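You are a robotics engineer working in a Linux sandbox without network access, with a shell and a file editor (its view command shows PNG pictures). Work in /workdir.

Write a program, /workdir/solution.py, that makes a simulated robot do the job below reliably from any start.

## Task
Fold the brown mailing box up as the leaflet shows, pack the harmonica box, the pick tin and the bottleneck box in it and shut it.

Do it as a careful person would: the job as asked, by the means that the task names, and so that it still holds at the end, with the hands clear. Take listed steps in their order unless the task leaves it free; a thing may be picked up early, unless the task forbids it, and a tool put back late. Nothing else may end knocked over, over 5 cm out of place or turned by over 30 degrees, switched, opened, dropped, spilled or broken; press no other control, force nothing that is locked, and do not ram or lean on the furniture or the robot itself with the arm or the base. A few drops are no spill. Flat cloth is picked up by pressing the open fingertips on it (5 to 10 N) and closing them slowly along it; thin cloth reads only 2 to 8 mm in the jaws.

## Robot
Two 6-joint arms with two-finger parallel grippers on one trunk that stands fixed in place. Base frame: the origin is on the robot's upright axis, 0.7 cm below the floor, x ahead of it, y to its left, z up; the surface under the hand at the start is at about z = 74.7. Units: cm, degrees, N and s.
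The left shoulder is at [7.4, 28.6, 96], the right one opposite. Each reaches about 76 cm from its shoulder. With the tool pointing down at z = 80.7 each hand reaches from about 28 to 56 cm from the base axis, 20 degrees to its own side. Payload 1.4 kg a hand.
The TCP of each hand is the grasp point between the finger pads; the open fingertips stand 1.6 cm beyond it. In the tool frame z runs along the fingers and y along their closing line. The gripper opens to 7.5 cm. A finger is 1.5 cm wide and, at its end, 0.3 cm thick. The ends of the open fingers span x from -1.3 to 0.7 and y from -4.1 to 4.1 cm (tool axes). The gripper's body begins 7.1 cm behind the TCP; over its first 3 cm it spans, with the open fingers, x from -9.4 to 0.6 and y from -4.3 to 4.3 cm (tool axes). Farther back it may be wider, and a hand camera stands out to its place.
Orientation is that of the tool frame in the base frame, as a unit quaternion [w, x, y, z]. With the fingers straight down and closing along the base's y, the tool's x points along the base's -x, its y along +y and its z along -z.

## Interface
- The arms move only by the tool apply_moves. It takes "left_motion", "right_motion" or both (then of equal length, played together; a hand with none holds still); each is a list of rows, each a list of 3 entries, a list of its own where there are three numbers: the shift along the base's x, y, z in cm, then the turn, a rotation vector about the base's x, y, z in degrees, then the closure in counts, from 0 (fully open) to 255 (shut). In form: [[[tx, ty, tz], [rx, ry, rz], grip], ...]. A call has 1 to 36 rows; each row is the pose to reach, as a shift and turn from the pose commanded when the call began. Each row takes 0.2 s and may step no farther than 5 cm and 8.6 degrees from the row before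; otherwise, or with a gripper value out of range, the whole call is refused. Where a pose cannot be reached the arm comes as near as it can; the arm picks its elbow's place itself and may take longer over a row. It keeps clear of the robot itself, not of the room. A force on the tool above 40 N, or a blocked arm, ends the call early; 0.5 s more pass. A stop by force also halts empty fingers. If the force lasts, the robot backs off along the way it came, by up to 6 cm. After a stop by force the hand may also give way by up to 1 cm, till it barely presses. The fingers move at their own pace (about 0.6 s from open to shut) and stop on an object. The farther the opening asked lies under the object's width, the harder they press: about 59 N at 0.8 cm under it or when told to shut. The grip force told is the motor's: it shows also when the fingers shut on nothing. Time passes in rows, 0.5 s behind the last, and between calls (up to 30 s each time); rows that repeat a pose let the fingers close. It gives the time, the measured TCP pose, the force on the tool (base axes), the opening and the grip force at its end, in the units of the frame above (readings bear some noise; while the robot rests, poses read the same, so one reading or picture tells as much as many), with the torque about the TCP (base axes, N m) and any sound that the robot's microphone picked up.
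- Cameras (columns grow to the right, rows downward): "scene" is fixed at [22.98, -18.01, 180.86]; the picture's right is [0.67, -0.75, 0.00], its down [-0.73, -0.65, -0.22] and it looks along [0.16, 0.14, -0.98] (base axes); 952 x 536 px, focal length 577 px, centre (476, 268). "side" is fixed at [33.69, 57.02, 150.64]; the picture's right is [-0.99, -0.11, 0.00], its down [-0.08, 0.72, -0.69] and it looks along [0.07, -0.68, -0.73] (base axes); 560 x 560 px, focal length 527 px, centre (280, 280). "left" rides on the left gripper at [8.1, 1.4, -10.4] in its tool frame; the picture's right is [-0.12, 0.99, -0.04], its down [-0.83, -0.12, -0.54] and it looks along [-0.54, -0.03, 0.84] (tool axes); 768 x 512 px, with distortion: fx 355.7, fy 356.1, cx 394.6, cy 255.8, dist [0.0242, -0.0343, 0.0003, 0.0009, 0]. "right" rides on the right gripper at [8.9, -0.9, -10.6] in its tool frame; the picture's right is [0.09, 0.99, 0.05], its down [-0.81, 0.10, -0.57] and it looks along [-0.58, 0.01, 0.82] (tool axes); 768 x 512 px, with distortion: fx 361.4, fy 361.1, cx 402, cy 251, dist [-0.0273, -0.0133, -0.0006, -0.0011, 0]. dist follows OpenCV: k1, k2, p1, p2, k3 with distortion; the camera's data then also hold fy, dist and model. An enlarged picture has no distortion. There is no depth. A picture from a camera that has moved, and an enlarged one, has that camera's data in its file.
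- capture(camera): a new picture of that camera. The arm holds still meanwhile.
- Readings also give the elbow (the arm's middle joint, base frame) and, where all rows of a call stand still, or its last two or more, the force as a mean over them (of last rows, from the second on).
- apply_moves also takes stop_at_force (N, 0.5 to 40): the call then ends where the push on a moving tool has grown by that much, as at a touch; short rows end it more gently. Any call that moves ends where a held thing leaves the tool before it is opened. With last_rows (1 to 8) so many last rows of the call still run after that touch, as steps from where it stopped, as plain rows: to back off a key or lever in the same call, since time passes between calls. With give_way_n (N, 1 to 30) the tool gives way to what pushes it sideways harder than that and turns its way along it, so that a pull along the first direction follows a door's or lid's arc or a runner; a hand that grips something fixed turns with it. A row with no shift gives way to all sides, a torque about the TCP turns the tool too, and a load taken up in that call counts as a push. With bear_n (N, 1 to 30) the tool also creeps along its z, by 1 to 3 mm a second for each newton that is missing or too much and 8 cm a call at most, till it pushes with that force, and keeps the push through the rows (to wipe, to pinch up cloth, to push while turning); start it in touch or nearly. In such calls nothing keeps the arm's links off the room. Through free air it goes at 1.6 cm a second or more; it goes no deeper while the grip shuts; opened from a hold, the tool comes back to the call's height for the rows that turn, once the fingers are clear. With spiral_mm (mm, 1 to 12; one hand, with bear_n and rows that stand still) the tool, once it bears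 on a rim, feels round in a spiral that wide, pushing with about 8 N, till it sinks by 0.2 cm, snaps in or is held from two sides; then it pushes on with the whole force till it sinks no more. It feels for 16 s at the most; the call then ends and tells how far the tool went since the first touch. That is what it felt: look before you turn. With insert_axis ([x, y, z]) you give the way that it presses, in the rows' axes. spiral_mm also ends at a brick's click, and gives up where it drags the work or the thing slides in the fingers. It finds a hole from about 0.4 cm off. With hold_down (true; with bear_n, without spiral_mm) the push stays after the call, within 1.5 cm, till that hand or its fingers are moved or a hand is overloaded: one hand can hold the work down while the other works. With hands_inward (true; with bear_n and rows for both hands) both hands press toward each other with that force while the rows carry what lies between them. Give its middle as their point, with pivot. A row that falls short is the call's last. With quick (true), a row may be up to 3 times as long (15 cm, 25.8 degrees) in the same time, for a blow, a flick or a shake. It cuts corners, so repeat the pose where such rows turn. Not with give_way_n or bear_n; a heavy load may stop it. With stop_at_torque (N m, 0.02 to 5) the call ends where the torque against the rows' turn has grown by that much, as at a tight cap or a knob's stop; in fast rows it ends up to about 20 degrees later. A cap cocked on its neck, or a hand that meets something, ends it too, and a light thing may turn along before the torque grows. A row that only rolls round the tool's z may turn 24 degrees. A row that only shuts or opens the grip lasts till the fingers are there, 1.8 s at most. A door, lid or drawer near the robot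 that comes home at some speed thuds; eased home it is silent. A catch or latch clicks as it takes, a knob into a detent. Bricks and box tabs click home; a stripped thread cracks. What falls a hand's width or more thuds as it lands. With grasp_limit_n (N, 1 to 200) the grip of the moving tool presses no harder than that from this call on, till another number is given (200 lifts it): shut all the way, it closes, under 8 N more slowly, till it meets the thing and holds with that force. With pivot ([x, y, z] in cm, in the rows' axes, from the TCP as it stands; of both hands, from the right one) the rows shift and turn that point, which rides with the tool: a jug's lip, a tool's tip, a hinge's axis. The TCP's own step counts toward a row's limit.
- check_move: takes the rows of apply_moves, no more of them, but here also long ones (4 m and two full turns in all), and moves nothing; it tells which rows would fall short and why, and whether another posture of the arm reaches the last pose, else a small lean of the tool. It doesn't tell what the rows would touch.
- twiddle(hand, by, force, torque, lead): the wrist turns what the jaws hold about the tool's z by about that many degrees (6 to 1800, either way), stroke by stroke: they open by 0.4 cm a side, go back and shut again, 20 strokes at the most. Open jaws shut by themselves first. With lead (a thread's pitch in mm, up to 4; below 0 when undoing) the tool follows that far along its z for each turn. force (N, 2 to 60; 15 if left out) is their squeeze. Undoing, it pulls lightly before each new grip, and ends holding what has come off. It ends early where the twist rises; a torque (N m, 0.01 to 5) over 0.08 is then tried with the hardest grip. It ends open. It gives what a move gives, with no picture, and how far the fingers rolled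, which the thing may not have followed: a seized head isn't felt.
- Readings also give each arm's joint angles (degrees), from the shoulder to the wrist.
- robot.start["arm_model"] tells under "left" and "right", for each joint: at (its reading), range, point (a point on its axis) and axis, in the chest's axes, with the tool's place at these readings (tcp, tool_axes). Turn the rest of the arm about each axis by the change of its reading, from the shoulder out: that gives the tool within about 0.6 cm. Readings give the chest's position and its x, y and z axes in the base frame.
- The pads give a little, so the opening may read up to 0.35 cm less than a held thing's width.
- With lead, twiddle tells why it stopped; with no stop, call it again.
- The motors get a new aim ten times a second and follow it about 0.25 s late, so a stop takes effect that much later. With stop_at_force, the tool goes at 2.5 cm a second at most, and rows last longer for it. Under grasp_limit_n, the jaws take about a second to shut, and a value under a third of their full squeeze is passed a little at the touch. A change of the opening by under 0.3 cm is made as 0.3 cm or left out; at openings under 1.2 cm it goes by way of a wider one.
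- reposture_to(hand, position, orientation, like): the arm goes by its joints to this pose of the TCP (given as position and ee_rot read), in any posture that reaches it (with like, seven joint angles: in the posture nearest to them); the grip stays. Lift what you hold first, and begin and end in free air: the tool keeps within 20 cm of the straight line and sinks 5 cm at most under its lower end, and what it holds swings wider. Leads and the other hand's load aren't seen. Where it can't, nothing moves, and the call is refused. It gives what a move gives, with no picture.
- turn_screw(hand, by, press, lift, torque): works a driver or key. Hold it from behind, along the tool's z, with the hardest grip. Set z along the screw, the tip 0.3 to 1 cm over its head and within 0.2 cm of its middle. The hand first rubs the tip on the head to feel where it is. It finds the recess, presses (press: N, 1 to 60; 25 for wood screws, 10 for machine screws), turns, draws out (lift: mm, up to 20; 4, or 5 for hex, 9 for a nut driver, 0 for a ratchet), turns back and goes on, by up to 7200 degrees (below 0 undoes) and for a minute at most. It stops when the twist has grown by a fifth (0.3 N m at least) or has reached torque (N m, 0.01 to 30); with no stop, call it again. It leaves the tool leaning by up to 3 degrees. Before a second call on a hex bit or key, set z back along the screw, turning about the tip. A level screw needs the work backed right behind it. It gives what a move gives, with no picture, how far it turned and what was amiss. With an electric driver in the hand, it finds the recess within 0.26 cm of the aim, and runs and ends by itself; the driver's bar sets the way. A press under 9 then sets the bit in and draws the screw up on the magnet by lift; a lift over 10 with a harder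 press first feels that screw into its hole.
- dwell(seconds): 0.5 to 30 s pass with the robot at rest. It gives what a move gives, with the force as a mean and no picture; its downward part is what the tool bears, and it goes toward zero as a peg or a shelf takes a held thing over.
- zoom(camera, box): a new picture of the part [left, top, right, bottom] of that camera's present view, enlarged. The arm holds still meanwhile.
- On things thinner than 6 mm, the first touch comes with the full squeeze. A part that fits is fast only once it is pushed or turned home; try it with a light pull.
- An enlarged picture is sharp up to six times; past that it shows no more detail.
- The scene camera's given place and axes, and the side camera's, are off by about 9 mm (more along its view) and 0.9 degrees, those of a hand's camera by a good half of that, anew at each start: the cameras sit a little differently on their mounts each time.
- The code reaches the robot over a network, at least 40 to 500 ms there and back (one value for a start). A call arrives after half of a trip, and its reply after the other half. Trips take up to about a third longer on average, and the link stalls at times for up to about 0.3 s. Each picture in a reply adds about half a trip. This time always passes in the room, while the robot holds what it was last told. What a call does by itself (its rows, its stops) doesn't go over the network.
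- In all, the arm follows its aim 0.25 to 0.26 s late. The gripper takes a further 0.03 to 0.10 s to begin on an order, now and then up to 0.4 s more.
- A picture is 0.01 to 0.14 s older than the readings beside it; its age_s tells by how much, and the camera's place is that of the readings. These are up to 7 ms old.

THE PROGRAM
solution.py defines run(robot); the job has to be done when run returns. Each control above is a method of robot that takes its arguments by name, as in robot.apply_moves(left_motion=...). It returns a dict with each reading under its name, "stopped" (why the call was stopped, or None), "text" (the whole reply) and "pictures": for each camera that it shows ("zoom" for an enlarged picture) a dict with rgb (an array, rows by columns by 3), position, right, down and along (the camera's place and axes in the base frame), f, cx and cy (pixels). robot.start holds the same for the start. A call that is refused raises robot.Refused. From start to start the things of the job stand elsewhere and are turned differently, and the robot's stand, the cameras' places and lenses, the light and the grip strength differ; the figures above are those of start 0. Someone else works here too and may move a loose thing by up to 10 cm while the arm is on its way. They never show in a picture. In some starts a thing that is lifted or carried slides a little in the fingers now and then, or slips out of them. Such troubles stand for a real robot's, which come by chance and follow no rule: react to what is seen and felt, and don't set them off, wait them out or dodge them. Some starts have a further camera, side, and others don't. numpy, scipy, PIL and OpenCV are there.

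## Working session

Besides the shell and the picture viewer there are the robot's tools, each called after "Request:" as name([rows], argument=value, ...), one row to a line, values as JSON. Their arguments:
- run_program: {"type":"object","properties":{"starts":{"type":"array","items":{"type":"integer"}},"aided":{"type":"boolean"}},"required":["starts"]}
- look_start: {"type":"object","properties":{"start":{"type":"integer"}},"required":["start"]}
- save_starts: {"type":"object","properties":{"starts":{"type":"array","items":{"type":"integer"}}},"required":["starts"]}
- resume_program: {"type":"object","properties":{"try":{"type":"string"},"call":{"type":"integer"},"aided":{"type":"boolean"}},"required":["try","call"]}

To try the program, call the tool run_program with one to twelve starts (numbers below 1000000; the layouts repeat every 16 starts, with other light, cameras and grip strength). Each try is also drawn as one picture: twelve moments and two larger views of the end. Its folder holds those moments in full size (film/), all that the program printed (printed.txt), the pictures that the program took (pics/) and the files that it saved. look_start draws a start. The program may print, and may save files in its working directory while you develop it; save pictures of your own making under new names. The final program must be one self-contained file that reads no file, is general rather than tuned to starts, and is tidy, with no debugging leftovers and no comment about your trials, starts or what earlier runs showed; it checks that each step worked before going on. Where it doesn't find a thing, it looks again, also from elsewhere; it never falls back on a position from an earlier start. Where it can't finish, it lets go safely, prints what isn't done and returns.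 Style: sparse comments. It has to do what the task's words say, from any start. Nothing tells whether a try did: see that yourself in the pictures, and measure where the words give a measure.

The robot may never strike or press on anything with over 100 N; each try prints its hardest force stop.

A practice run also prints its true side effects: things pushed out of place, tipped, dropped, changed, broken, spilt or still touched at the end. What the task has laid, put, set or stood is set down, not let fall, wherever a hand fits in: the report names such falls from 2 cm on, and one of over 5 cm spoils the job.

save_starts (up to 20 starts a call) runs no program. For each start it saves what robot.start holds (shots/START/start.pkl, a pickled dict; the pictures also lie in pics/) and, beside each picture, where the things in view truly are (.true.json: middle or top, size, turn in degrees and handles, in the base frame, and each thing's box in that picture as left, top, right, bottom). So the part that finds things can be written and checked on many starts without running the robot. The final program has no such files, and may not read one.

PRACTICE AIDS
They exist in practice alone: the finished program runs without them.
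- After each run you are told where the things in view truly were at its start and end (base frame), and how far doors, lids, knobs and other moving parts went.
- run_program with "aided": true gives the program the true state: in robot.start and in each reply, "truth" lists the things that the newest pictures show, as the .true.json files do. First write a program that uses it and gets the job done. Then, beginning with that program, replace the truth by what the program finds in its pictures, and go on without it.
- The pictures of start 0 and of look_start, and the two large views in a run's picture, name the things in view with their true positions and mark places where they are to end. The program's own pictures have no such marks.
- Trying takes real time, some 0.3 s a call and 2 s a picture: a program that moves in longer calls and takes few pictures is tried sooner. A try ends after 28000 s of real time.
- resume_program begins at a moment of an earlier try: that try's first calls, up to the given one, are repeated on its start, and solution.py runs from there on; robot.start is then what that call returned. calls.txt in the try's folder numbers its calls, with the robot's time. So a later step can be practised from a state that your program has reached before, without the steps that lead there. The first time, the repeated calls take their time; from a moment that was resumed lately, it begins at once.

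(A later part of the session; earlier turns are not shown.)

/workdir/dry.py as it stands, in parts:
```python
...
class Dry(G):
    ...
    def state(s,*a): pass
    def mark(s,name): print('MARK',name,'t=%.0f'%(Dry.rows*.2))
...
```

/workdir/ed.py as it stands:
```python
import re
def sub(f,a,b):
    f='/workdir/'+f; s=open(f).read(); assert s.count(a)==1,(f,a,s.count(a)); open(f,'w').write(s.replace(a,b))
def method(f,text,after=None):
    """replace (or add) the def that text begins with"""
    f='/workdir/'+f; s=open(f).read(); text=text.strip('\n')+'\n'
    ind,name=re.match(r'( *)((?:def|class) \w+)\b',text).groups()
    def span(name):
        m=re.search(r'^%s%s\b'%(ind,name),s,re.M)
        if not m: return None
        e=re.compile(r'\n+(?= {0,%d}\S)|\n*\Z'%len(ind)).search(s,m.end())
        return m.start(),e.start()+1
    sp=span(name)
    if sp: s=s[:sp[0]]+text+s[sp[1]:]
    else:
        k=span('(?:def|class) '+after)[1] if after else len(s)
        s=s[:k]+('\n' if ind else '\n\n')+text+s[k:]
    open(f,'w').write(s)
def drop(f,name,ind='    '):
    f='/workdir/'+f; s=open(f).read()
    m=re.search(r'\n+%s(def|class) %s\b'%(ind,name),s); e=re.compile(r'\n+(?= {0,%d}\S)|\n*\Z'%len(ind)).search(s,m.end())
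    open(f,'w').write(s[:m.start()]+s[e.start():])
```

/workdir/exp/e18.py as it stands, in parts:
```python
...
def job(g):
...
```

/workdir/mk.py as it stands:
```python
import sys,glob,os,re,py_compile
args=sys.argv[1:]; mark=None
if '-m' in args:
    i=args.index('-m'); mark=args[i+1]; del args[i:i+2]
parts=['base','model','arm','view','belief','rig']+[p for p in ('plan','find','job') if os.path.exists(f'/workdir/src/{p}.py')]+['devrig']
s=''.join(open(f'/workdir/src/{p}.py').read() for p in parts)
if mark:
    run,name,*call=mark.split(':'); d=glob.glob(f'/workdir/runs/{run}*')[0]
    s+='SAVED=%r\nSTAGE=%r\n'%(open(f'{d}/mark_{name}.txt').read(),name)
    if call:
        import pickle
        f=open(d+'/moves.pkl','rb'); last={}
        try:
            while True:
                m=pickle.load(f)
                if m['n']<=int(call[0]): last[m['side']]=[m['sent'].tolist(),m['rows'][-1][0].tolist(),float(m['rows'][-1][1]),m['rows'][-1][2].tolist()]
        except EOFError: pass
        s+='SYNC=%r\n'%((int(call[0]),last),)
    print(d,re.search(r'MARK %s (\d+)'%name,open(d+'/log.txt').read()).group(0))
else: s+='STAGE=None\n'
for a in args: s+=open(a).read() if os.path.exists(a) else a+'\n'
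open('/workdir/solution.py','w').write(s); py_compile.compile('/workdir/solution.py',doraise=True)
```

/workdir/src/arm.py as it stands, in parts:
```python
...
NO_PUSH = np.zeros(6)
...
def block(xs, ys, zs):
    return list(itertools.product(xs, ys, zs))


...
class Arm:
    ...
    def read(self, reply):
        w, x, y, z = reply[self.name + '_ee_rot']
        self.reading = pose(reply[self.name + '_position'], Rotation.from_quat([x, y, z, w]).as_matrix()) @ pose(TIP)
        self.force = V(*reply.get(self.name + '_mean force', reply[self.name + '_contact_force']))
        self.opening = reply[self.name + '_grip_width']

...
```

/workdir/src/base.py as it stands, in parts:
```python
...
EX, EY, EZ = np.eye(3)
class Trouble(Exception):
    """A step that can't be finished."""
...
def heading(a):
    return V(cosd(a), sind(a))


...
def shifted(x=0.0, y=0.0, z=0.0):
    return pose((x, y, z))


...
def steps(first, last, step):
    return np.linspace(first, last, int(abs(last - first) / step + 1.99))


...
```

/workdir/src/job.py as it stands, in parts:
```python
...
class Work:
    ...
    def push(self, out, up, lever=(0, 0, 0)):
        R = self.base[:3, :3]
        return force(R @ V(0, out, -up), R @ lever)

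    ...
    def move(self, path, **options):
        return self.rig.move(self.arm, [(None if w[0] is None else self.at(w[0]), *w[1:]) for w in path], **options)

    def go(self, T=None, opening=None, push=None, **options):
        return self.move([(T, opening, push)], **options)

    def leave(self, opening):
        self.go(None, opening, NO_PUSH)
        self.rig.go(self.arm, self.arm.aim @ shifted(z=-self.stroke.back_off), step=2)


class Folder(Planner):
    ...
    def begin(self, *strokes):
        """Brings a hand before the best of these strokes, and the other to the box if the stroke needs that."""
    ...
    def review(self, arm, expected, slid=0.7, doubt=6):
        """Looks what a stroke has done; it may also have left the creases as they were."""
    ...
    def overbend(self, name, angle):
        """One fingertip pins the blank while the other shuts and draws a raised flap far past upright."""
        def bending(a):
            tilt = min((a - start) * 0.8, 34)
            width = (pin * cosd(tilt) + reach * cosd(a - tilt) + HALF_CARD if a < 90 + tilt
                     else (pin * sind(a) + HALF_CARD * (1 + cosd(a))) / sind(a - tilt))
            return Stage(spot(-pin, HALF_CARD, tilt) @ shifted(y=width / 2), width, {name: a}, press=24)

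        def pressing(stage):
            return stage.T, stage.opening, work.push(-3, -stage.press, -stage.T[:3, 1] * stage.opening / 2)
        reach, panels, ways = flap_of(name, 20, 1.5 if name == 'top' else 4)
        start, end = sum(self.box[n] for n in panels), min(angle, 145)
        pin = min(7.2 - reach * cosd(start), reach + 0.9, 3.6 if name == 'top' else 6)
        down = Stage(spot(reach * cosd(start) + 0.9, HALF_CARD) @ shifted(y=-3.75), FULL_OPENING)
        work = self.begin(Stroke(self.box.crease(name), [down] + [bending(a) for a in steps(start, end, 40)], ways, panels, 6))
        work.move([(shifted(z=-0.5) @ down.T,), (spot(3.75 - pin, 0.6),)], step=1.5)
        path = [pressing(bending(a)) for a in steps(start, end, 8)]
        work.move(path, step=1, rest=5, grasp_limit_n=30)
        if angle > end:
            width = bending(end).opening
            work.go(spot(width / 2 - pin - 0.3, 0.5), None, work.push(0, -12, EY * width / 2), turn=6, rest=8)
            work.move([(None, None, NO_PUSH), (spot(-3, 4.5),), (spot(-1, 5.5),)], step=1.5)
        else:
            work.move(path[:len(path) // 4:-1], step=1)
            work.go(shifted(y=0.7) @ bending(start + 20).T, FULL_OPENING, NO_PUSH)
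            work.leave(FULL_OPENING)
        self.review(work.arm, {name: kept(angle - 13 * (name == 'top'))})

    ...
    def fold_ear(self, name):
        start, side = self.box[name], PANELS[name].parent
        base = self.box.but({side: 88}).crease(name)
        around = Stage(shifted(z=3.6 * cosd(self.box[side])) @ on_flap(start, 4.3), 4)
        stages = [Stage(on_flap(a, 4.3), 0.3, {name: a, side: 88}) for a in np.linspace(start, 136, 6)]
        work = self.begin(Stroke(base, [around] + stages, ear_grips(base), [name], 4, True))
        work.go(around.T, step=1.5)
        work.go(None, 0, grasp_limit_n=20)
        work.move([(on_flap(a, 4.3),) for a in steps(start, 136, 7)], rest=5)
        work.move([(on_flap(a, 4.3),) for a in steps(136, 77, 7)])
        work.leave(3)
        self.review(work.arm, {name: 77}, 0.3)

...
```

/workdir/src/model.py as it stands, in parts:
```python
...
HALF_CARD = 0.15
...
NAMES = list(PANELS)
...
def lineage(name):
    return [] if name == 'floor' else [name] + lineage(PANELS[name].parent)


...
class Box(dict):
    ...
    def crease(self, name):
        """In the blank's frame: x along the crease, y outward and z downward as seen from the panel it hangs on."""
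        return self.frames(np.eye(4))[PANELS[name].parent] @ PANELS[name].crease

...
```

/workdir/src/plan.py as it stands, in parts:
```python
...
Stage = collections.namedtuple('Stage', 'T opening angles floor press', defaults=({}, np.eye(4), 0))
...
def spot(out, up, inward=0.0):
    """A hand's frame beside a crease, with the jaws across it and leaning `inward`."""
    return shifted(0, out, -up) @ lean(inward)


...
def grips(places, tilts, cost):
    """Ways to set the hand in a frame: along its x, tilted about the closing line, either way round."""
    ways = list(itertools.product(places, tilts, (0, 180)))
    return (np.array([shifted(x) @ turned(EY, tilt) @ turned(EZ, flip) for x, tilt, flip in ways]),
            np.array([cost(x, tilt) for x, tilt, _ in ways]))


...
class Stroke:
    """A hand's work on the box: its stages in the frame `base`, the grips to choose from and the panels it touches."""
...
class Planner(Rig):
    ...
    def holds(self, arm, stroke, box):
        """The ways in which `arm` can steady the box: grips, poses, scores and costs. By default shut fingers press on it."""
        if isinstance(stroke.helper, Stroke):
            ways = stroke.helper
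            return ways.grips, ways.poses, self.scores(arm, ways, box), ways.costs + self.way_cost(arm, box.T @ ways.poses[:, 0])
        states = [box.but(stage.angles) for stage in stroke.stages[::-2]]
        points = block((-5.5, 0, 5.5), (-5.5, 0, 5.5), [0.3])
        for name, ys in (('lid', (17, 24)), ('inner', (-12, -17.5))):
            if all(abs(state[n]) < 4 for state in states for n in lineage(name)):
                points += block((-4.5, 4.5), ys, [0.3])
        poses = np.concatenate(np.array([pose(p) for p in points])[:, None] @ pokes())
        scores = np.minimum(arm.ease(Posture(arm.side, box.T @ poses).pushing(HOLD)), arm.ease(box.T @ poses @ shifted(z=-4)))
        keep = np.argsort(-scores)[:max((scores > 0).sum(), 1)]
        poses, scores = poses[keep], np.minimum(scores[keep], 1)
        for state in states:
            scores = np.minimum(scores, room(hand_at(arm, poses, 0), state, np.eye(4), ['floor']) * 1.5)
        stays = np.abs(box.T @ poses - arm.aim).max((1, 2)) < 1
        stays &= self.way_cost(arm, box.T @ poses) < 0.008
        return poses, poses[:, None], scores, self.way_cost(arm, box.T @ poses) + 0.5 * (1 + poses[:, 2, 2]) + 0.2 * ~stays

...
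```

Request:
resume_program(try="059_start7", call=112, aided=true)

```text
start 7: the program ran to its end; ended at 437 s after 118 calls; force stops 0; side effects: none; picture: runs/062_start7/film.png
truly, at the start (base frame, cm): brown mailing box middle [36.7, 19.4, 73.7], turned 170.0 degrees; harmonica box middle [66.9, 11.5, 75.8], turned 157.0 degrees; brown mailing box inside top [36.7, 19.2, 73.9], turned 170.0 degrees; pick tin middle [66.4, 4.9, 75.6], turned 166.0 degrees; bottleneck box middle [61.2, -2.2, 76.0], turned 83.0 degrees; teal band t-shirt middle [32.4, -41.2, 76.7], its own corners (two of the hem, then the upper outer ends) [[24.5, -41.4, 73.7], [31.7, -40.8, 73.7], [37.0, -51.3, 73.7], [27.2, -33.4, 73.7]], the middle of its top edge [40.7, -43.8, 74.1], 20% lying open; brown mailing box right side middle [25.6, 21.2, 73.7], turned to 0.0 degrees (shut 90.0, open 0.0); brown mailing box front wall middle [38.7, 30.9, 73.7], turned to -0.0 degrees (shut 90.0, open 0.0); brown mailing box right front ear middle [27.6, 32.8, 73.7], turned to -0.0 degrees (shut 90.0, open 0.0); brown mailing box wall top middle [39.1, 33.8, 73.7], turned to -0.0 degrees (shut 90.0, open 0.0); brown mailing box inner wall middle [39.6, 36.6, 73.7], turned to 0.0 degrees (shut 90.0, open 0.0); brown mailing box back wall middle [34.7, 7.8, 73.7], turned to -0.0 degrees (shut 90.0, open 0.0); brown mailing box right back ear middle [23.7, 9.7, 73.7], turned to 0.0 degrees (shut 90.0, open 0.0); brown mailing box left side middle [47.8, 17.5, 73.7], turned to 0.0 degrees (shut 90.0, open 0.0); brown mailing box left front ear middle [49.7, 29.1, 73.7], turned to -0.0 degrees (shut 90.0, open 0.0); brown mailing box left back ear middle [45.8, 6.0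, 73.7], turned to 0.0 degrees (shut 90.0, open 0.0)
truly, at the end (base frame, cm): brown mailing box middle [38.9, 4.6, 73.7], turned 179.0 degrees; harmonica box middle [67.0, 11.4, 75.8], turned 158.0 degrees; brown mailing box inside top [38.9, 4.4, 73.9], turned 179.0 degrees; pick tin middle [66.6, 4.8, 75.6], turned 167.0 degrees; bottleneck box middle [61.5, -2.4, 76.0], turned 84.0 degrees; brown mailing box right front ear middle [32.3, 14.3, 77.0], turned to 73.0 degrees (shut 90.0, open 0.0); brown mailing box right side middle [29.5, 4.7, 76.2], turned to 73.2 degrees (shut 90.0, open 0.0); brown mailing box inner wall middle [39.1, 18.6, 78.4], turned to 66.5 degrees (shut 90.0, open 0.0); brown mailing box front wall middle [39.0, 16.2, 74.6], turned to 21.0 degrees (shut 90.0, open 0.0); brown mailing box wall top middle [39.1, 18.8, 75.7], turned to 12.8 degrees (shut 90.0, open 0.0); brown mailing box right back ear middle [32.0, -5.0, 76.9], turned to 72.5 degrees (shut 90.0, open 0.0); brown mailing box left front ear middle [45.7, 14.2, 76.9], turned to 72.4 degrees (shut 90.0, open 0.0); brown mailing box left side middle [48.3, 4.5, 76.2], turned to 74.2 degrees (shut 90.0, open 0.0); brown mailing box back wall middle [38.8, -7.1, 73.7], turned to 0.0 degrees (shut 90.0, open 0.0); brown mailing box left back ear middle [45.5, -5.1, 76.9], turned to 72.9 degrees (shut 90.0, open 0.0); brown mailing box right lid wing middle [28.5, -18.6, 73.7], turned to 0.1 degrees (shut 90.0, open 0.0)
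truly, parts that move: brown mailing box right side turns from 90 (shut) to 0 (open) degrees: 0 at the start, 0 to 88.7 on the way, 73.2 at the end; brown mailing box front wall turns from 90 (shut) to 0 (open) degrees: -0 at the start, -0.3 to 52.6 on the way, 21 at the end; brown mailing box right front ear turns from 90 (shut) to 0 (open) degrees: -0 at the start, -0.5 to 134.7 on the way, 73 at the end; brown mailing box wall top turns from 90 (shut) to 0 (open) degrees: -0 at the start, -0 to 29.8 on the way, 12.8 at the end; brown mailing box inner wall turns from 90 (shut) to 0 (open) degrees: 0 at the start, 0 to 123.4 on the way, 66.5 at the end; brown mailing box back wall turns from 90 (shut) to 0 (open) degrees: -0 at the start, -3 to 0.2 on the way, 0 at the end; brown mailing box right back ear turns from 90 (shut) to 0 (open) degrees: 0 at the start, -0.8 to 134.4 on the way, 72.5 at the end; brown mailing box left side turns from 90 (shut) to 0 (open) degrees: 0 at the start, 0 to 88.1 on the way, 74.2 at the end
```

```bash
cd /workdir && ./lg
```

```text
runs/062_start7
[116] rockT :   | L[9.5 -6.7 2.0] F[1 -0 1] w4.6
[117] rockT :  S+=88 | L[8.7 -6.9 2.1] F[-0 1 -0] w0.2
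[118] rockT : box 38.7 11.2 178 TILT44 (-0.1 -4.6 -9.9 +0) F=2 T=30 I=12 B=-3 | L[8.8 -11.0 6.6] F[-1 1 3] w0.2
[119] rockT :  S+=87 F=1 T=12 I=1 | L[8.8 -7.0 2.2] F[2 -3 1] w0.2
[120] rockT :  S+=73 | L[8.8 -7.0 2.2] F[1 -2 0] w4.0
[121] rockT :   | L[8.9 -5.4 7.1] F[0 -2 -2] w4.0
[124] rockT R sup: box 38.8 7.0 178 (-0.1 -0.0 +0.0 +0) S-=77 S+=73 BE-=-1 F=1 T=12 I=1 
MARK cracked 125
[140] front ear+ R sup: box 38.7 7.0 178 (-0.0 +0.0 +0.0 +0) S+=73 FE+=73 F=1 T=12 I=1 
[152] front ear- R sup: box 38.7 7.0 178 (-0.0 +0.0 +0.0 +0) S-=77 FE-=73 FE+=73 F=1 T=12 I=1 
[169] back ear+ R sup: box 38.4 6.9 179 (-0.1 +0.1 +0.0 -0) S-=77 S+=73 FE-=73 FE+=73 BE+=73 
  choose 0.47 right x1 t-75 (array([ 0. , -5.5]), array([ 0.  ,  0.62, -0.79])) 0.1s
[186] back ear- R sup: box 38.4 6.9 179 (-0.1 +0.1 +0.0 -0) S-=78 S+=73 FE-=73 FE+=73 BE-=73 BE+=73 F=1 T=12 I=1 
MARK ears 187
[190] top :   | L[-0.1 -17.2 4.0] F[-0 -0 0] w7.0
[193] top :  T=11 | L[0.3 -17.3 -0.1] F[0 -0 6] w5.7
[194] top : box 38.7 5.9 179 (-0.4 +1.1 +0.0 -0) T=21 I=26 | L[0.0 -16.5 2.8] F[-1 -5 13] w1.1
[195] top : box 38.7 5.9 179 (-0.4 +1.1 +0.0 -0) T=18 I=69 | L[0.0 -14.0 4.1] F[-0 -0 12] w0.2
[196] top : box 38.7 5.9 179 (-0.4 +1.1 +0.0 -0) T=21 | L[0.1 -13.8 4.3] F[2 -1 2] w0.2
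[197] top : box 38.7 5.9 179 (-0.4 +1.1 +0.0 -0) I=68 | L[0.0 -14.0 4.2] F[2 0 4] w0.2
[198] top : box 38.6 4.2 179 (-0.3 +2.8 +0.0 -0) F=1 T=12 I=36 | L[0.3 -16.2 3.6] F[-2 1 -1] w6.5
[199] top : box 38.6 4.2 179 (-0.3 +2.8 +0.0 -0)  | L[0.3 -16.2 3.8] F[5 -0 -0] w6.5
[200] top : box 38.6 4.2 179 (-0.3 +2.8 +0.0 -0)  | L[0.2 -16.2 7.3] F[-2 1 -1] w6.5
[203] top R sup: box 38.6 4.2 179 (-0.1 +0.0 +0.0 +0) S-=77 S+=73 FE-=73 FE+=73 BE-=73 BE+=73 F=1 T=12(48) I=36(-0) 
  ADOPT ['top', 'inner']
[208] top :   | L[1.6 -14.7 0.9] F[1 0 0] w7.5
[209] top :  FE-=78 FE+=78 T=28 I=123 | L[1.9 -11.9 0.8] F[-0 -4 24] w2.0
[210] top :  FE-=73 FE+=73 T=13 I=67 | L[1.8 -14.1 1.6] F[-3 -0 23] w6.5
[211] top :   | L[1.8 -15.1 1.3] F[-1 1 1] w7.5
[212] top :   | L[1.8 -15.1 1.3] F[-1 1 2] w7.5
[213] top :   | L[2.6 -13.6 6.7] F[-1 1 -4] w7.5
   [215] side 0.49
[216] top R sup: box 38.6 4.2 179 (-0.1 +0.0 +0.0 +0) S-=77 S+=73 FE-=73 FE+=73 BE-=73 BE+=73 T=13(69) I=67(37) 
  ADOPT ['top', 'inner']
MARK topped 217
[229] rock R sup: box 38.9 4.6 179 (-0.1 +0.0 +0.0 +0) S-=74 S+=73 FE-=72 FE+=73 BE-=73 BE+=72 F=21 T=13 I=66 
MARK rocked 230
```

```bash
cd /workdir && cp src/job.py old/job_062.py && cat > tmp/e.py <<'EOF'
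from ed import *
method('src/job.py','''
    def roll_front(self):
        """One finger lifts the front wall and holds it while the other folds the inner wall down over the ears."""
        def lifting(front):
            tilt, bite = np.interp(front, [20, 90], [-35, -42]), np.interp(front, [60, 90], [1.5, 0.9])
            out, up = 5.6 * heading(front) - bite * heading(max(front, 90 + tilt)) + HALF_CARD * heading(front - 90)
            return Stage(spot(out, up, tilt) @ shifted(y=-3.5), 7, {'front': front})

        def rolling(u):
            angles = {n: box[n] + (70 - box[n]) * u for n in ('top', 'inner')}
            return Stage(spot(HALF_CARD, 4.7 - 2.5 * u * u, 42 * u - 42) @ shifted(y=-2), 4, {'front': 90, **angles})
        box = self.box
        rise = [lifting(a) for a in steps(box['front'], 94, 10)]
        start = rise[0]._replace(T=shifted(y=1) @ rise[0].T)
        shut = Stage(spot(-0.33, 0.8), 1, dict(front=90, top=90, inner=90), press=32)
        work = self.begin(Stroke(box.crease('front'), [start] + rise[::-3][::-1] + [rolling(0.5), rolling(1), shut],
                                 grips((-1.5, 0, 1.5), range(-30, 31, 10), lambda x, t: abs(x) / 20 + abs(t) / 100),
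                                 ['front', 'top', 'inner'], 6, True))
        work.go(start.T, step=1.5)
        work.move([(s.T, None, work.push(*3.5 * heading(s.angles['front'] + 90))) for s in rise], step=1.2, rest=2)
        work.go(*rolling(0)[:2])
        work.move([(rolling(u).T, None, work.push(-3, -7 * u)) for u in steps(0, 1, 0.1)], rest=2)
        work.go(spot(-0.33, 2.2), 0, work.push(-4, -3), step=0.5, rest=5, grasp_limit_n=22)
        work.go(shut.T, None, work.push(0, -shut.press), step=0.5, rest=8)
        work.go(None, 3, NO_PUSH)
        work.move([(spot(-0.4, 7.5),), (None, 0), (spot(-0.4, 5.4),), (None, None, work.push(0, -26))], step=1.5, rest=3)
        work.leave(0)
        self.review(work.arm, {n: 90 for n in ('front', 'top', 'inner', 'side+', 'side-', 'front ear+', 'front ear-')}, 0.5)
''')
EOF
./py tmp/e.py; python3 mk.py -m 062:rocked exp/common.py "UNTIL='rolled'" exp/e18.py; ./py dry.py 7
```

```text
/workdir/runs/062_start7 MARK rocked 230
== 7
MARK rolled t=37
```

Request:
resume_program(try="062_start7", call=230, aided=true)

```text
start 7: the program ran to its end; ended at 482 s after 19 calls; force stops 0; side effects: wj box front is still touched; wj box roll is still touched; wj box lid is still touched; wj box right front ear is still touched; wj box inner is still touched; picture: runs/063_start7/film.png
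truly, at the start (base frame, cm): brown mailing box middle [36.7, 19.4, 73.7], turned 170.0 degrees; harmonica box middle [66.9, 11.5, 75.8], turned 157.0 degrees; brown mailing box inside top [36.7, 19.2, 73.9], turned 170.0 degrees; pick tin middle [66.4, 4.9, 75.6], turned 166.0 degrees; bottleneck box middle [61.2, -2.2, 76.0], turned 83.0 degrees; teal band t-shirt middle [32.4, -41.2, 76.7], its own corners (two of the hem, then the upper outer ends) [[24.5, -41.4, 73.7], [31.7, -40.8, 73.7], [37.0, -51.3, 73.7], [27.2, -33.4, 73.7]], the middle of its top edge [40.7, -43.8, 74.1], 20% lying open; brown mailing box right side middle [25.6, 21.2, 73.7], turned to 0.0 degrees (shut 90.0, open 0.0); brown mailing box front wall middle [38.7, 30.9, 73.7], turned to -0.0 degrees (shut 90.0, open 0.0); brown mailing box right front ear middle [27.6, 32.8, 73.7], turned to -0.0 degrees (shut 90.0, open 0.0); brown mailing box wall top middle [39.1, 33.8, 73.7], turned to -0.0 degrees (shut 90.0, open 0.0); brown mailing box inner wall middle [39.6, 36.6, 73.7], turned to 0.0 degrees (shut 90.0, open 0.0); brown mailing box back wall middle [34.7, 7.8, 73.7], turned to -0.0 degrees (shut 90.0, open 0.0); brown mailing box right back ear middle [23.7, 9.7, 73.7], turned to 0.0 degrees (shut 90.0, open 0.0); brown mailing box left side middle [47.8, 17.5, 73.7], turned to 0.0 degrees (shut 90.0, open 0.0); brown mailing box left front ear middle [49.7, 29.1, 73.7], turned to -0.0 degrees (shut 90.0, open 0.0); brown mailing box left back ear middle [45.8, 6.0, 73.7], turned to 0.0 degrees (shut 90.0, open 0.0)
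truly, at the end (base frame, cm): brown mailing box middle [37.5, 5.1, 76.3], turned -179.0 degrees; harmonica box middle [67.0, 11.4, 75.8], turned 158.0 degrees; brown mailing box inside top [37.5, 4.9, 76.4], turned -179.0 degrees; pick tin middle [66.6, 4.8, 75.6], turned 167.0 degrees; bottleneck box middle [61.5, -2.4, 76.0], turned 84.0 degrees; brown mailing box right front ear middle [29.7, 13.6, 81.7], turned to 75.1 degrees (shut 90.0, open 0.0); brown mailing box wall top middle [37.3, 15.1, 83.4], turned to 10.1 degrees (shut 90.0, open 0.0); brown mailing box front wall middle [37.3, 14.6, 80.6], turned to 66.3 degrees (shut 90.0, open 0.0); brown mailing box lid middle [37.8, -17.6, 73.8], turned to 6.0 degrees (shut 90.0, open 0.0); brown mailing box inner wall middle [37.3, 14.3, 86.2], turned to 20.6 degrees (shut 90.0, open 0.0); brown mailing box left lid wing middle [48.0, -17.8, 73.9], turned to 0.1 degrees (shut 90.0, open 0.0); brown mailing box lid flap middle [38.0, -28.4, 73.8], turned to 0.3 degrees (shut 90.0, open 0.0); brown mailing box left front ear middle [44.1, 13.6, 81.5], turned to 80.1 degrees (shut 90.0, open 0.0); brown mailing box right side middle [27.4, 4.5, 78.3], turned to 57.2 degrees (shut 90.0, open 0.0); brown mailing box back wall middle [37.7, -6.4, 74.1], turned to 5.4 degrees (shut 90.0, open 0.0); brown mailing box left back ear middle [44.6, -4.9, 77.6], turned to 72.7 degrees (shut 90.0, open 0.0)
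truly, parts that move: brown mailing box right side turns from 90 (shut) to 0 (open) degrees: 0 at the start, 0 to 88.7 on the way, 57.2 at the end; brown mailing box front wall turns from 90 (shut) to 0 (open) degrees: -0 at the start, -0.3 to 75.7 on the way, 66.3 at the end; brown mailing box right front ear turns from 90 (shut) to 0 (open) degrees: -0 at the start, -0.5 to 134.7 on the way, 75.1 at the end; brown mailing box wall top turns from 90 (shut) to 0 (open) degrees: -0 at the start, -0 to 29.8 on the way, 10.1 at the end; brown mailing box inner wall turns from 90 (shut) to 0 (open) degrees: 0 at the start, 0 to 123.4 on the way, 20.6 at the end; brown mailing box back wall turns from 90 (shut) to 0 (open) degrees: -0 at the start, -3 to 9.2 on the way, 5.4 at the end; brown mailing box right back ear turns from 90 (shut) to 0 (open) degrees: 0 at the start, -0.8 to 134.4 on the way, 72.5 at the end; brown mailing box left side turns from 90 (shut) to 0 (open) degrees: 0 at the start, 0 to 88.1 on the way, 71.5 at the end
```

```bash
cd /workdir && ./lg
```

```text
runs/063_start7
[233] roll :   | L[2.3 -15.2 7.8] F[1 -0 2] w7.0
[236] roll :   | L[1.6 -11.7 2.9] F[2 -1 1] w7.0
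[237] roll : TILT14 F=30 B=7 L=7 | L[1.6 -6.0 7.2] F[-2 -1 -2] w7.0
[238] roll : TILT16 F=21 T=6 I=83 B=8 L=8 | L[1.7 -6.9 6.6] F[-6 0 -0] w4.6
[239] roll : TILT9 S+=70 FE-=80 FE+=81 F=66 T=8 B=9 | L[2.1 -7.4 2.5] F[5 -9 7] w4.6
[240] roll : TILT7 F=67 I=81 B=7 | L[2.1 -7.5 2.0] F[-2 -1 1] w4.6
[241] roll :  S-=72 FE-=85 FE+=86 F=76 T=6 I=77 | L[2.2 -8.0 0.1] F[0 1 25] w4.5
[242] roll : TILT2 FE-=83 FE+=83 F=72 T=8 B=2 | L[2.0 -8.1 0.6] F[0 1 -0] w4.5
   !! [243] stopped in row 17 (left hand): the held thing left the tool; the commanded pose is now the measured one
[243] roll : box 37.9 4.4 -179 (+0.9 +0.2 +0.0 -2) S+=68 FE-=77 FE+=76 F=60 T=12 I=52 | L[5.2 -10.6 1.5] F[-1 1 3] w2.3
[244] roll : box 37.9 4.4 -179 (+0.9 +0.2 +0.0 -2)  | L[5.2 -10.6 1.5] F[-1 -1 3] w2.3
[245] roll : box 37.5 4.9 -179 TILT12 (+1.3 -0.3 -2.6 -2) S+=59 FE-=78 FE+=73 F=62 T=10 I=27 B=5 L=6 | L[5.6 -10.3 7.0] F[3 -2 -0] w1.3
   [246] scene 0.45
   [247] side 0.31 BAD
   [248] left 0.12 BAD
[248] roll R sup: box 37.5 5.0 -179 TILT12 (+0.1 +0.2 -2.5 -1) S+=58(86) FE-=79(90) FE+=74(96) BE-=73 F=65(99) T=10(92) I=23(90) B=5(-0) L=6(-0) 
  ADOPT ['z', 'front', 'top', 'inner', 'back', 'lid', 'side+', 'front ear+', 'front ear-']
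MARK rolled 249
```

```bash
cd /workdir && cat > tmp/e.py <<'EOF'
from ed import *
sub('src/plan.py','''        points = block((-5.5, 0, 5.5), (-5.5, 0, 5.5), [0.3])
        for name, ys in (('lid', (17, 24)), ('inner', (-12, -17.5))):
            if all(abs(state[n]) < 4 for state in states for n in lineage(name)):
''','''        points = block((-5.5, 0, 5.5), (-5.5, 0, 6.5), [0.3])
        for name, ys in (('lid', (17, 24)), ('front', [-12])):
            if name in stroke.helper and all(abs(state[n]) < 4 for state in states for n in lineage(name)):
''')
s=open('/workdir/src/job.py').read()
s=s.replace("['front', 'top', 'inner'], 6, True","['front', 'top', 'inner'], 6, ['floor']").replace(", 4, True))",", 4, NAMES))")
open('/workdir/src/job.py','w').write(s)
EOF
./py tmp/e.py; python3 mk.py -m 062:rocked exp/common.py "UNTIL='rolled'" exp/e18.py; ./py dry.py 7
```

```text
/workdir/runs/062_start7 MARK rocked 230
== 7
MARK rolled t=38
```

Request:
resume_program(try="062_start7", call=230, aided=true)

```text
start 7: the program ran to its end; ended at 482 s after 19 calls; force stops 1, the hardest at 42 N; side effects: the hand isn't clear of wj box; picture: runs/064_start7/film.png
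truly, at the start (base frame, cm): brown mailing box middle [36.7, 19.4, 73.7], turned 170.0 degrees; harmonica box middle [66.9, 11.5, 75.8], turned 157.0 degrees; brown mailing box inside top [36.7, 19.2, 73.9], turned 170.0 degrees; pick tin middle [66.4, 4.9, 75.6], turned 166.0 degrees; bottleneck box middle [61.2, -2.2, 76.0], turned 83.0 degrees; teal band t-shirt middle [32.4, -41.2, 76.7], its own corners (two of the hem, then the upper outer ends) [[24.5, -41.4, 73.7], [31.7, -40.8, 73.7], [37.0, -51.3, 73.7], [27.2, -33.4, 73.7]], the middle of its top edge [40.7, -43.8, 74.1], 20% lying open; brown mailing box right side middle [25.6, 21.2, 73.7], turned to 0.0 degrees (shut 90.0, open 0.0); brown mailing box front wall middle [38.7, 30.9, 73.7], turned to -0.0 degrees (shut 90.0, open 0.0); brown mailing box right front ear middle [27.6, 32.8, 73.7], turned to -0.0 degrees (shut 90.0, open 0.0); brown mailing box wall top middle [39.1, 33.8, 73.7], turned to -0.0 degrees (shut 90.0, open 0.0); brown mailing box inner wall middle [39.6, 36.6, 73.7], turned to 0.0 degrees (shut 90.0, open 0.0); brown mailing box back wall middle [34.7, 7.8, 73.7], turned to -0.0 degrees (shut 90.0, open 0.0); brown mailing box right back ear middle [23.7, 9.7, 73.7], turned to 0.0 degrees (shut 90.0, open 0.0); brown mailing box left side middle [47.8, 17.5, 73.7], turned to 0.0 degrees (shut 90.0, open 0.0); brown mailing box left front ear middle [49.7, 29.1, 73.7], turned to -0.0 degrees (shut 90.0, open 0.0); brown mailing box left back ear middle [45.8, 6.0, 73.7], turned to 0.0 degrees (shut 90.0, open 0.0)
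truly, at the end (base frame, cm): brown mailing box middle [38.4, 0.6, 73.7], turned -179.0 degrees; harmonica box middle [67.0, 11.4, 75.8], turned 158.0 degrees; brown mailing box inside top [38.4, 0.5, 73.9], turned -179.0 degrees; pick tin middle [66.6, 4.8, 75.6], turned 167.0 degrees; bottleneck box middle [61.5, -2.4, 76.0], turned 84.0 degrees; brown mailing box inner wall middle [38.1, 12.4, 79.9], turned to 67.1 degrees (shut 90.0, open 0.0); brown mailing box wall top middle [38.1, 13.6, 77.6], turned to 13.1 degrees (shut 90.0, open 0.0); brown mailing box back wall middle [38.7, -11.1, 73.7], turned to -0.0 degrees (shut 90.0, open 0.0); brown mailing box left back ear middle [45.2, -8.9, 76.8], turned to 72.7 degrees (shut 90.0, open 0.0); brown mailing box left side middle [47.7, 0.9, 76.2], turned to 76.1 degrees (shut 90.0, open 0.0); brown mailing box right back ear middle [31.7, -9.2, 77.0], turned to 72.4 degrees (shut 90.0, open 0.0); brown mailing box right front ear middle [31.2, 10.4, 77.0], turned to 68.5 degrees (shut 90.0, open 0.0); brown mailing box front wall middle [38.1, 11.6, 75.5], turned to 44.5 degrees (shut 90.0, open 0.0); brown mailing box right side middle [28.9, 0.4, 76.1], turned to 70.5 degrees (shut 90.0, open 0.0); brown mailing box left front ear middle [44.7, 10.5, 76.9], turned to 73.3 degrees (shut 90.0, open 0.0); brown mailing box lid middle [39.0, -22.3, 73.7], turned to -0.0 degrees (shut 90.0, open 0.0)
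truly, parts that move: brown mailing box right side turns from 90 (shut) to 0 (open) degrees: 0 at the start, 0 to 75.5 on the way, 70.5 at the end; brown mailing box front wall turns from 90 (shut) to 0 (open) degrees: -0 at the start, -0 to 95.9 on the way, 44.5 at the end; brown mailing box right front ear turns from 90 (shut) to 0 (open) degrees: -0 at the start, -0 to 116.8 on the way, 68.5 at the end; brown mailing box wall top turns from 90 (shut) to 0 (open) degrees: -0 at the start, -0 to 17.9 on the way, 13.1 at the end; brown mailing box inner wall turns from 90 (shut) to 0 (open) degrees: 0 at the start, 0 to 77.9 on the way, 67.1 at the end; brown mailing box back wall turns from 90 (shut) to 0 (open) degrees: -0 at the start, -0.2 to 1.2 on the way, -0 at the end; brown mailing box right back ear turns from 90 (shut) to 0 (open) degrees: 0 at the start, 0 to 72.5 on the way, 72.4 at the end; brown mailing box left side turns from 90 (shut) to 0 (open) degrees: 0 at the start, 0 to 76.8 on the way, 76.1 at the end
```

```bash
cd /workdir && ./lg
```

```text
runs/064_start7
[233] roll :   | L[2.4 -15.2 7.8] F[0 -0 2] w7.0
[236] roll :   | L[1.5 -11.8 2.9] F[0 -0 1] w7.0
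[237] roll : TILT1 S-=71 S+=69 FE-=89 FE+=92 F=82 T=11 I=62 | L[1.3 -6.9 6.5] F[-1 -4 -2] w7.0
[238] roll : TILT1 FE-=95 FE+=98 F=88 T=10 I=59 B=1 | L[1.3 -7.7 6.2] F[1 -2 -0] w4.0
[239] roll :  S-=75 S+=74 FE-=112 FE+=115 F=96 T=16 I=60 | L[1.3 -6.9 6.0] F[4 -9 28] w4.0
[240] roll :  S-=76 S+=76 FE-=114 FE+=117 T=18 I=62 | L[1.2 -6.6 5.8] F[4 -3 22] w0.0
   !! [241] stopped in row 6 (left hand): the force on the tool passed its limit at 42 N 
[241] roll : box 38.7 4.1 -180 (+0.1 +0.5 +0.0 -1) FE-=93 FE+=100 F=88 T=16 I=68 | L[1.4 -6.7 6.2] F[0 -0 4] w0.0
[242] roll : box 38.6 3.0 -180 (+0.2 +1.6 +0.0 -1) FE-=87 FE+=92 F=82 T=15 I=70 | L[1.6 -6.7 6.5] F[-0 -0 0] w3.0
[243] roll : box 37.7 1.1 -177 (+1.1 +3.5 +0.0 -4) S+=73 FE-=73 FE+=66 F=31 T=14 I=78 | L[5.6 -11.7 0.3] F[0 -1 3] w0.0
[244] roll : box 38.4 0.6 -179 (+0.4 +4.0 +0.0 -2) S-=76 S+=70 FE+=68 F=44 I=67 | L[1.9 -9.5 4.0] F[2 -2 -1] w0.0
[245] roll : box 38.4 0.6 -179 (+0.4 +4.0 +0.0 -2)  | L[2.6 -9.4 10.0] F[-4 1 -2] w0.0
   [246] scene 0.36
   [247] side 0.18 BAD
   [248] left 0.28 BAD
[248] roll R sup: box 38.4 0.6 -179 (-0.2 +4.1 +0.0 +0) S-=76 S+=70(85) FE-=73(92) FE+=68(91) BE-=73 BE+=72 F=44(114) T=13(75) I=67(90) 
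  ADOPT ['y', 'front', 'top', 'inner', 'side+', 'front ear+', 'front ear-']
MARK rolled 249
```

```bash
cd /workdir && cat > tmp/e.py <<'EOF'
from ed import *
sub('src/job.py','''            return Stage(spot(HALF_CARD, 4.7 - 2.5 * u * u, 42 * u - 42) @ shifted(y=-2), 4, {'front': 90, **angles})
''','''            out, up = (4.7 - 2.5 * u * u) * heading(80)
            return Stage(spot(out + HALF_CARD, up, 42 * u - 42) @ shifted(y=-2), 4, {'front': 80, **angles})
''')
sub('src/job.py',"steps(box['front'], 94, 10)","steps(box['front'], 88, 10)")
sub('src/job.py','''        work.move([(rolling(u).T, None, work.push(-3, -7 * u)) for u in steps(0, 1, 0.1)], rest=2)
        work.go(spot(-0.33, 2.2), 0, work.push(-4, -3), step=0.5, rest=5, grasp_limit_n=22)
''','''        for u in steps(0.2, 1, 0.2):
            work.go(rolling(u).T, None, work.push(min(6 * u - 3, 1), -7 * u))
        work.go(spot(-0.2, 2.2), 0, work.push(-1, -3), step=0.5, rest=5, grasp_limit_n=22)
        if work.arm.opening < 0.5: raise Trouble('x')
''')
sub('src/job.py',"work.push(0, -shut.press)","work.push(-3, -shut.press)")
EOF
./py tmp/e.py; python3 mk.py -m 062:rocked exp/common.py "UNTIL='rolled'" exp/e18.py
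```

```text
/workdir/runs/062_start7 MARK rocked 230
```

Request:
resume_program(try="062_start7", call=230, aided=true)

```text
start 7: the program ran to its end; ended at 485 s after 23 calls; force stops 1, the hardest at 40 N; side effects: the hand isn't clear of wj box; picture: runs/065_start7/film.png
truly, at the start (base frame, cm): brown mailing box middle [36.7, 19.4, 73.7], turned 170.0 degrees; harmonica box middle [66.9, 11.5, 75.8], turned 157.0 degrees; brown mailing box inside top [36.7, 19.2, 73.9], turned 170.0 degrees; pick tin middle [66.4, 4.9, 75.6], turned 166.0 degrees; bottleneck box middle [61.2, -2.2, 76.0], turned 83.0 degrees; teal band t-shirt middle [32.4, -41.2, 76.7], its own corners (two of the hem, then the upper outer ends) [[24.5, -41.4, 73.7], [31.7, -40.8, 73.7], [37.0, -51.3, 73.7], [27.2, -33.4, 73.7]], the middle of its top edge [40.7, -43.8, 74.1], 20% lying open; brown mailing box right side middle [25.6, 21.2, 73.7], turned to 0.0 degrees (shut 90.0, open 0.0); brown mailing box front wall middle [38.7, 30.9, 73.7], turned to -0.0 degrees (shut 90.0, open 0.0); brown mailing box right front ear middle [27.6, 32.8, 73.7], turned to -0.0 degrees (shut 90.0, open 0.0); brown mailing box wall top middle [39.1, 33.8, 73.7], turned to -0.0 degrees (shut 90.0, open 0.0); brown mailing box inner wall middle [39.6, 36.6, 73.7], turned to 0.0 degrees (shut 90.0, open 0.0); brown mailing box back wall middle [34.7, 7.8, 73.7], turned to -0.0 degrees (shut 90.0, open 0.0); brown mailing box right back ear middle [23.7, 9.7, 73.7], turned to 0.0 degrees (shut 90.0, open 0.0); brown mailing box left side middle [47.8, 17.5, 73.7], turned to 0.0 degrees (shut 90.0, open 0.0); brown mailing box left front ear middle [49.7, 29.1, 73.7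], turned to -0.0 degrees (shut 90.0, open 0.0); brown mailing box left back ear middle [45.8, 6.0, 73.7], turned to 0.0 degrees (shut 90.0, open 0.0)
truly, at the end (base frame, cm): brown mailing box middle [38.5, 0.4, 73.7], turned -179.0 degrees; harmonica box middle [67.0, 11.4, 75.8], turned 158.0 degrees; brown mailing box inside top [38.5, 0.2, 73.9], turned -179.0 degrees; pick tin middle [66.6, 4.8, 75.6], turned 167.0 degrees; bottleneck box middle [61.5, -2.4, 76.0], turned 84.0 degrees; brown mailing box inner wall middle [38.3, 11.8, 80.1], turned to 67.1 degrees (shut 90.0, open 0.0); brown mailing box wall top middle [38.3, 13.2, 77.8], turned to 13.0 degrees (shut 90.0, open 0.0); brown mailing box back wall middle [38.7, -11.3, 73.7], turned to -0.0 degrees (shut 90.0, open 0.0); brown mailing box left back ear middle [45.3, -9.1, 76.9], turned to 72.7 degrees (shut 90.0, open 0.0); brown mailing box left side middle [47.8, 0.6, 76.2], turned to 75.4 degrees (shut 90.0, open 0.0); brown mailing box right back ear middle [31.8, -9.4, 77.0], turned to 72.4 degrees (shut 90.0, open 0.0); brown mailing box right front ear middle [31.4, 10.1, 77.0], turned to 70.3 degrees (shut 90.0, open 0.0); brown mailing box front wall middle [38.3, 11.3, 75.6], turned to 47.2 degrees (shut 90.0, open 0.0); brown mailing box right side middle [29.0, 0.2, 76.1], turned to 70.6 degrees (shut 90.0, open 0.0); brown mailing box left front ear middle [44.9, 10.1, 76.9], turned to 74.1 degrees (shut 90.0, open 0.0); brown mailing box lid middle [38.9, -22.5, 73.7], turned to -0.0 degrees (shut 90.0, open 0.0)
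truly, parts that move: brown mailing box right side turns from 90 (shut) to 0 (open) degrees: 0 at the start, 0 to 76.3 on the way, 70.6 at the end; brown mailing box front wall turns from 90 (shut) to 0 (open) degrees: -0 at the start, -0 to 95.8 on the way, 47.2 at the end; brown mailing box right front ear turns from 90 (shut) to 0 (open) degrees: -0 at the start, -0 to 118 on the way, 70.3 at the end; brown mailing box wall top turns from 90 (shut) to 0 (open) degrees: -0 at the start, -0 to 17.9 on the way, 13 at the end; brown mailing box inner wall turns from 90 (shut) to 0 (open) degrees: 0 at the start, 0 to 76.2 on the way, 67.1 at the end; brown mailing box back wall turns from 90 (shut) to 0 (open) degrees: -0 at the start, -0.2 to 1.4 on the way, -0 at the end; brown mailing box right back ear turns from 90 (shut) to 0 (open) degrees: 0 at the start, 0 to 72.5 on the way, 72.4 at the end; brown mailing box left side turns from 90 (shut) to 0 (open) degrees: 0 at the start, 0 to 77 on the way, 75.4 at the end
```

```bash
cd /workdir && ./lg
```

```text
runs/065_start7
[233] roll :   | L[2.4 -15.2 7.8] F[1 -0 0] w7.0
[236] roll :   | L[1.5 -11.8 3.0] F[1 0 2] w7.0
[237] roll : TILT1 S-=71 S+=69 FE-=84 FE+=85 F=76 T=12 I=65 B=1 | L[1.3 -7.3 6.5] F[-2 -4 -2] w7.0
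[238] roll : TILT1 FE-=86 FE+=89 F=81 T=11 I=63 B=1 | L[1.3 -8.3 6.4] F[0 -2 0] w4.0
[239] roll :  FE-=92 FE+=94 F=84 | L[1.3 -8.2 6.0] F[-2 -1 3] w4.0
[240] roll :  S-=73 S+=71 FE-=103 FE+=106 F=91 | L[1.3 -7.4 5.8] F[1 -1 4] w4.0
[241] roll :  S-=74 S+=73 FE-=110 FE+=114 F=95 I=64 | L[1.3 -7.1 5.6] F[5 -3 10] w4.1
[242] roll :  S-=75 S+=74 FE-=112 FE+=116 T=13 | L[1.3 -7.0 5.7] F[3 -3 16] w4.0
[243] roll :  S-=76 S+=75 FE-=113 FE+=117 T=15 | L[1.3 -7.0 5.7] F[5 -4 27] w4.0
[244] roll :  S-=77 S+=76 FE-=114 FE+=118 F=95 T=18 | L[0.8 -7.6 5.7] F[3 -2 22] w1.1
   !! [245] stopped in row 6 (left hand): the force on the tool passed its limit at 40 N 
[245] roll : box 38.7 4.1 180 (+0.1 +0.5 +0.0 -1) S+=76 FE-=88 FE+=92 F=86 T=16 | L[1.1 -7.9 6.2] F[-1 -1 6] w0.0
[246] roll : box 38.7 2.2 -180 (+0.1 +2.4 +0.0 -1) S+=74 FE-=86 FE+=85 F=76 I=71 | L[1.2 -8.0 6.3] F[-0 -0 1] w3.0
[247] roll : box 38.0 0.7 -178 (+0.8 +3.9 +0.0 -3) S+=72 FE-=73 FE+=68 F=37 T=13 I=76 | L[5.7 -11.2 0.2] F[0 -0 2] w0.0
[248] roll : box 38.5 0.4 -179 (+0.3 +4.2 +0.0 -2) S-=75 S+=71 FE-=74 FE+=70 F=47 I=67 | L[1.9 -9.1 4.1] F[-2 1 -1] w0.0
[249] roll : box 38.5 0.4 -179 (+0.3 +4.2 +0.0 -2)  | L[2.7 -8.9 10.0] F[1 -0 -3] w0.0
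   [250] scene 0.39
   [251] side 0.22 BAD
   [252] left 0.24 BAD
[252] roll R sup: box 38.5 0.4 -179 (-0.2 +4.1 +0.0 -0) S-=75 S+=71(85) FE-=74(90) FE+=70(93) BE-=73 BE+=72 F=47(87) T=13(87) I=67(89) 
  ADOPT ['y', 'front', 'top', 'inner', 'side+', 'front ear+', 'front ear-']
MARK rolled 253
```

```bash
cd /workdir && grep -hE "S[-+]=1[2-9][0-9]" runs/0[1-5]*/log.txt | sed -E 's/\([-+0-9. ]+\) //' | cut -c1-170 | tail -20; grep -n "def overbend" -A22 runs/042_start7/solution.py; ls runs/042_start7 | grep -v '^[vf][0-9]'; grep -hE "S[-+]=(79|8[0-9])" runs/03[5-9]*/log.txt | head -5 | cut -c1-170
```

```text
[102] 24 18 fold 122: box 44.1 9.6 131 TILT1 S-=1 S+=120 | L[7.2 -0.1 2.1] F[6 2 1] w0.2
[103] 24 18 held: box 44.1 9.6 131 TILT1 S-=1 S+=120 | L[7.2 -0.1 2.1] F[3 1 1] w0.2
[72] over : box 38.5 5.6 179 S+=132 | L[5.7 -0.4 1.0] F[5 0 24] w2.8
[73] over : box 38.5 5.6 179 S+=138 FE+=-6 BE+=-6 | L[5.9 -0.4 0.8] F[0 4 22] w2.1
[101] stand : box 38.6 5.4 178 S-=124 | L[-6.6 -4.2 3.1] F[-0 1 4] w0.2
[115] over : box 38.5 5.2 178 S-=130 | L[-4.8 -1.8 1.1] F[-2 1 25] w4.0
[116] over : box 38.3 5.3 178 S-=141 FE-=-12 BE-=-12 | L[-4.8 -1.8 1.0] F[-4 0 22] w2.9
[117] over : box 37.9 5.2 179 S-=142 FE-=-17 BE-=-17 | L[-4.8 -1.8 0.9] F[-3 1 22] w2.4
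1088:    def overbend(self, name, hold=8):
1089-        """Bends a wall well past upright, so that it springs back to about upright."""
1090-        for angle in (145, 135, 125, 115):
1091-            stroke = Stroke(self.box.crease(name), [self.wall_stage(name)] + [Stage(on_flap(a, 2.2), 0.3, {name: a}) for a in (110, angle)],
1092-                            grips(range(-6, 7, 2), range(-30, 31, 10), lambda x, t: abs(x) / 50 + abs(t) / 80), [name], 5)
1093-            if self.choose(stroke, self.box)[0] > 0.2:
1094-                break
1095-        work = self.begin(stroke)
1096-        self.take_wall(work)
1097-        work.move([(on_flap(a, 2.2),) for a in steps(90, angle, 7)])
1098-        for _ in range(int(hold / 30 + 0.99)):
1099-            self.call('dwell', seconds=min(hold, 30))
1100-        work.move([(on_flap(a, 2.2),) for a in steps(angle, 90, 7)])
1101-        work.leave(5)
1102-        self.review(work.arm, {name: KEPT * angle})
1103-
1104-    def carry(self, goal):
1105-        """Takes the box by a side wall and slides it to the pose `goal`."""
1106-        floor = inv(self.box.T) @ goal
1107-        strokes = [Stroke(self.box.crease(side), [self.wall_stage(side), Stage(on_flap(88, 1.8), 4, {}, floor)],
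1108-                          grips(range(-6, 7, 3), range(-40, 41, 10), lambda x, t: abs(x) / 50 + abs(t) / 80), [side], 5)
1109-                   for side in ('side+', 'side-') if self.box[side] > 38]
1110-        work = self.begin(max(strokes, key=lambda s: self.choose(s, self.box)[0]))
calls.txt
film
film.png
log.txt
mark_ears.txt
mark_rocked.txt
mark_rolled.txt
moves.pkl
pics
printed.txt
shots.pkl
solution.py
[63] over R sup: box 39.5 18.2 167 (-0.0 +0.0 +0.0 -0) S+=80 | L[9.0 4.2 5.8] F[-4 -1 -3] w5.0
[75] carry R sup: box 37.2 6.2 176 (-0.2 +0.1 +0.0 -1) S+=80 | L[9.0 -0.0 5.6] F[-1 1 -1] w5.0
[87] break R sup: box 36.6 6.3 177 (-0.2 +0.0 +0.0 -0) S-=13 S+=79 | L[-10.8 -4.1 2.5] F[-5 3 -3] w7.5
[100] stand R sup: box 34.9 6.2 180 (-0.1 +0.1 +0.0 -0) S-=47 S+=79 F=1 | L[-11.2 -3.6 5.1] F[-0 -0 -1] w6.0
[114] over R sup: box 35.4 5.9 180 (-0.1 +0.1 +0.0 -0) S-=86(81) S+=79 FE-=-7(0) BE-=-7(0) | L[-8.1 -0.6 5.7] F[-0 -0 -2] w5.0
```

```bash
cd /workdir && grep -l "S-=86(81)" runs/*/log.txt; d=$(dirname $(grep -l "S-=86(81)" runs/*/log.txt | head -1)); grep -n "^def job" -A22 $d/solution.py | cut -c1-200; sed -n '100,114p' $d/calls.txt | cut -c1-150; grep -n "KEPT *=" $d/solution.py; grep -l dwell runs/0[0-3]*/calls.txt | head -30 | tr '\n' ' '
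```

```text
runs/039_start7/log.txt
runs/040_start7/log.txt
runs/042_start7/log.txt
1303:def job(g):
1304-    home=lambda: pose((37,6,g.box['z']),rot(EZ,175))
1305-    if STAGE in (None,'boot'):
1306-      for n in ('side+','side-'):
1307-        g.tag='break'
1308-        for _ in range(2):
1309-            if g.box[n]<7: g.break_crease(n)
1310-        if g.box[n]<7: return
1311-        g.tag='stand'; g.verbose=False
1312-        for _ in range(2):
1313-            if g.box[n]<38: g.stand_up(n)
1314-        g.tag='over'; g.overbend(n)
1315-        g.tag='carry'
1316-        if norm((g.box.T-home())[:3,3])>2: g.carry(home())
1317-      g.mark('sides')
1318-    if STAGE in (None,'boot','sides'):
1319-      for n in ('front ear+','front ear-','back ear+','back ear-'):
1320-        g.tag=n; g.fold_ear(n,140)
1321-      g.mark('ears')
1322-    g.verbose=True
1323-    if STAGE in (None,'boot','sides','ears'):
1324-      g.tag='rock'; g.rock('front',55); g.mark('rocked')
1325-    g.tag='roll'; g.roll_front(); g.mark('rolled')
100 174.2 s capture
101 176.1 s apply_moves
102 176.6 s capture
103 178.0 s apply_moves
104 179.1 s apply_moves
105 181.1 s apply_moves
106 183.2 s apply_moves
107 186.0 s apply_moves
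108 195.0 s dwell
109 197.7 s apply_moves
110 199.5 s apply_moves
111 201.1 s apply_moves
112 201.4 s zoom
113 202.2 s zoom
114 202.9 s capture
972:KEPT = 0.57
runs/004_start1/calls.txt runs/006_start4/calls.txt runs/008_start4/calls.txt runs/009_start4/calls.txt runs/010_start4/calls.txt runs/011_start4/calls.txt runs/012_start4/calls.txt runs/013_start4/calls.txt runs/014_start4/calls.txt runs/015_start4/calls.txt runs/016_start4/calls.txt runs/017_start4/calls.txt runs/020_start14/calls.txt runs/021_start14/calls.txt runs/022_start14/calls.txt runs/023_start14/calls.txt runs/024_start14/calls.txt runs/025_start14/calls.txt runs/026_start14/calls.txt runs/027_start14/calls.txt runs/028_start10/calls.txt runs/029_start10/calls.txt runs/030_start10/calls.txt runs/032_start13/calls.txt runs/034_start7/calls.txt runs/035_start7/calls.txt runs/036_start7/calls.txt runs/037_start7/calls.txt runs/038_start7/calls.txt runs/039_start7/calls.txt 
```

```bash
cd /workdir && cat > tmp/e.py <<'EOF'
from ed import *
sub('src/job.py','''            work.go(spot(width / 2 - pin - 0.3, 0.5), None, work.push(0, -12, EY * width / 2), turn=6, rest=8)
            work.move([(None, None, NO_PUSH), (spot(-3, 4.5),), (spot(-1, 5.5),)], step=1.5)
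''','''            work.go(spot(-3.1 - width / 2, 0.7), None, work.push(0, -30 if 'side' in name else -12, EY * width / 2), turn=6, rest=8)
            work.move([(None, None, NO_PUSH), (spot(-3, 4),), (spot(-1, 4.5),), (spot(-1, 7),)], step=1.5)
''')
EOF
./py tmp/e.py; cat > exp/e19.py <<'EOF'
def job(g):
    g.verbose=True
    for n in ('side+','side-'): g.tag=n; g.overbend(n,165)
    g.mark('sides')
EOF
python3 mk.py -m 059:sides exp/common.py exp/e19.py; ./py dry.py 7
```

```text
/workdir/runs/059_start7 MARK sides 112
== 7
MARK sides t=32
```

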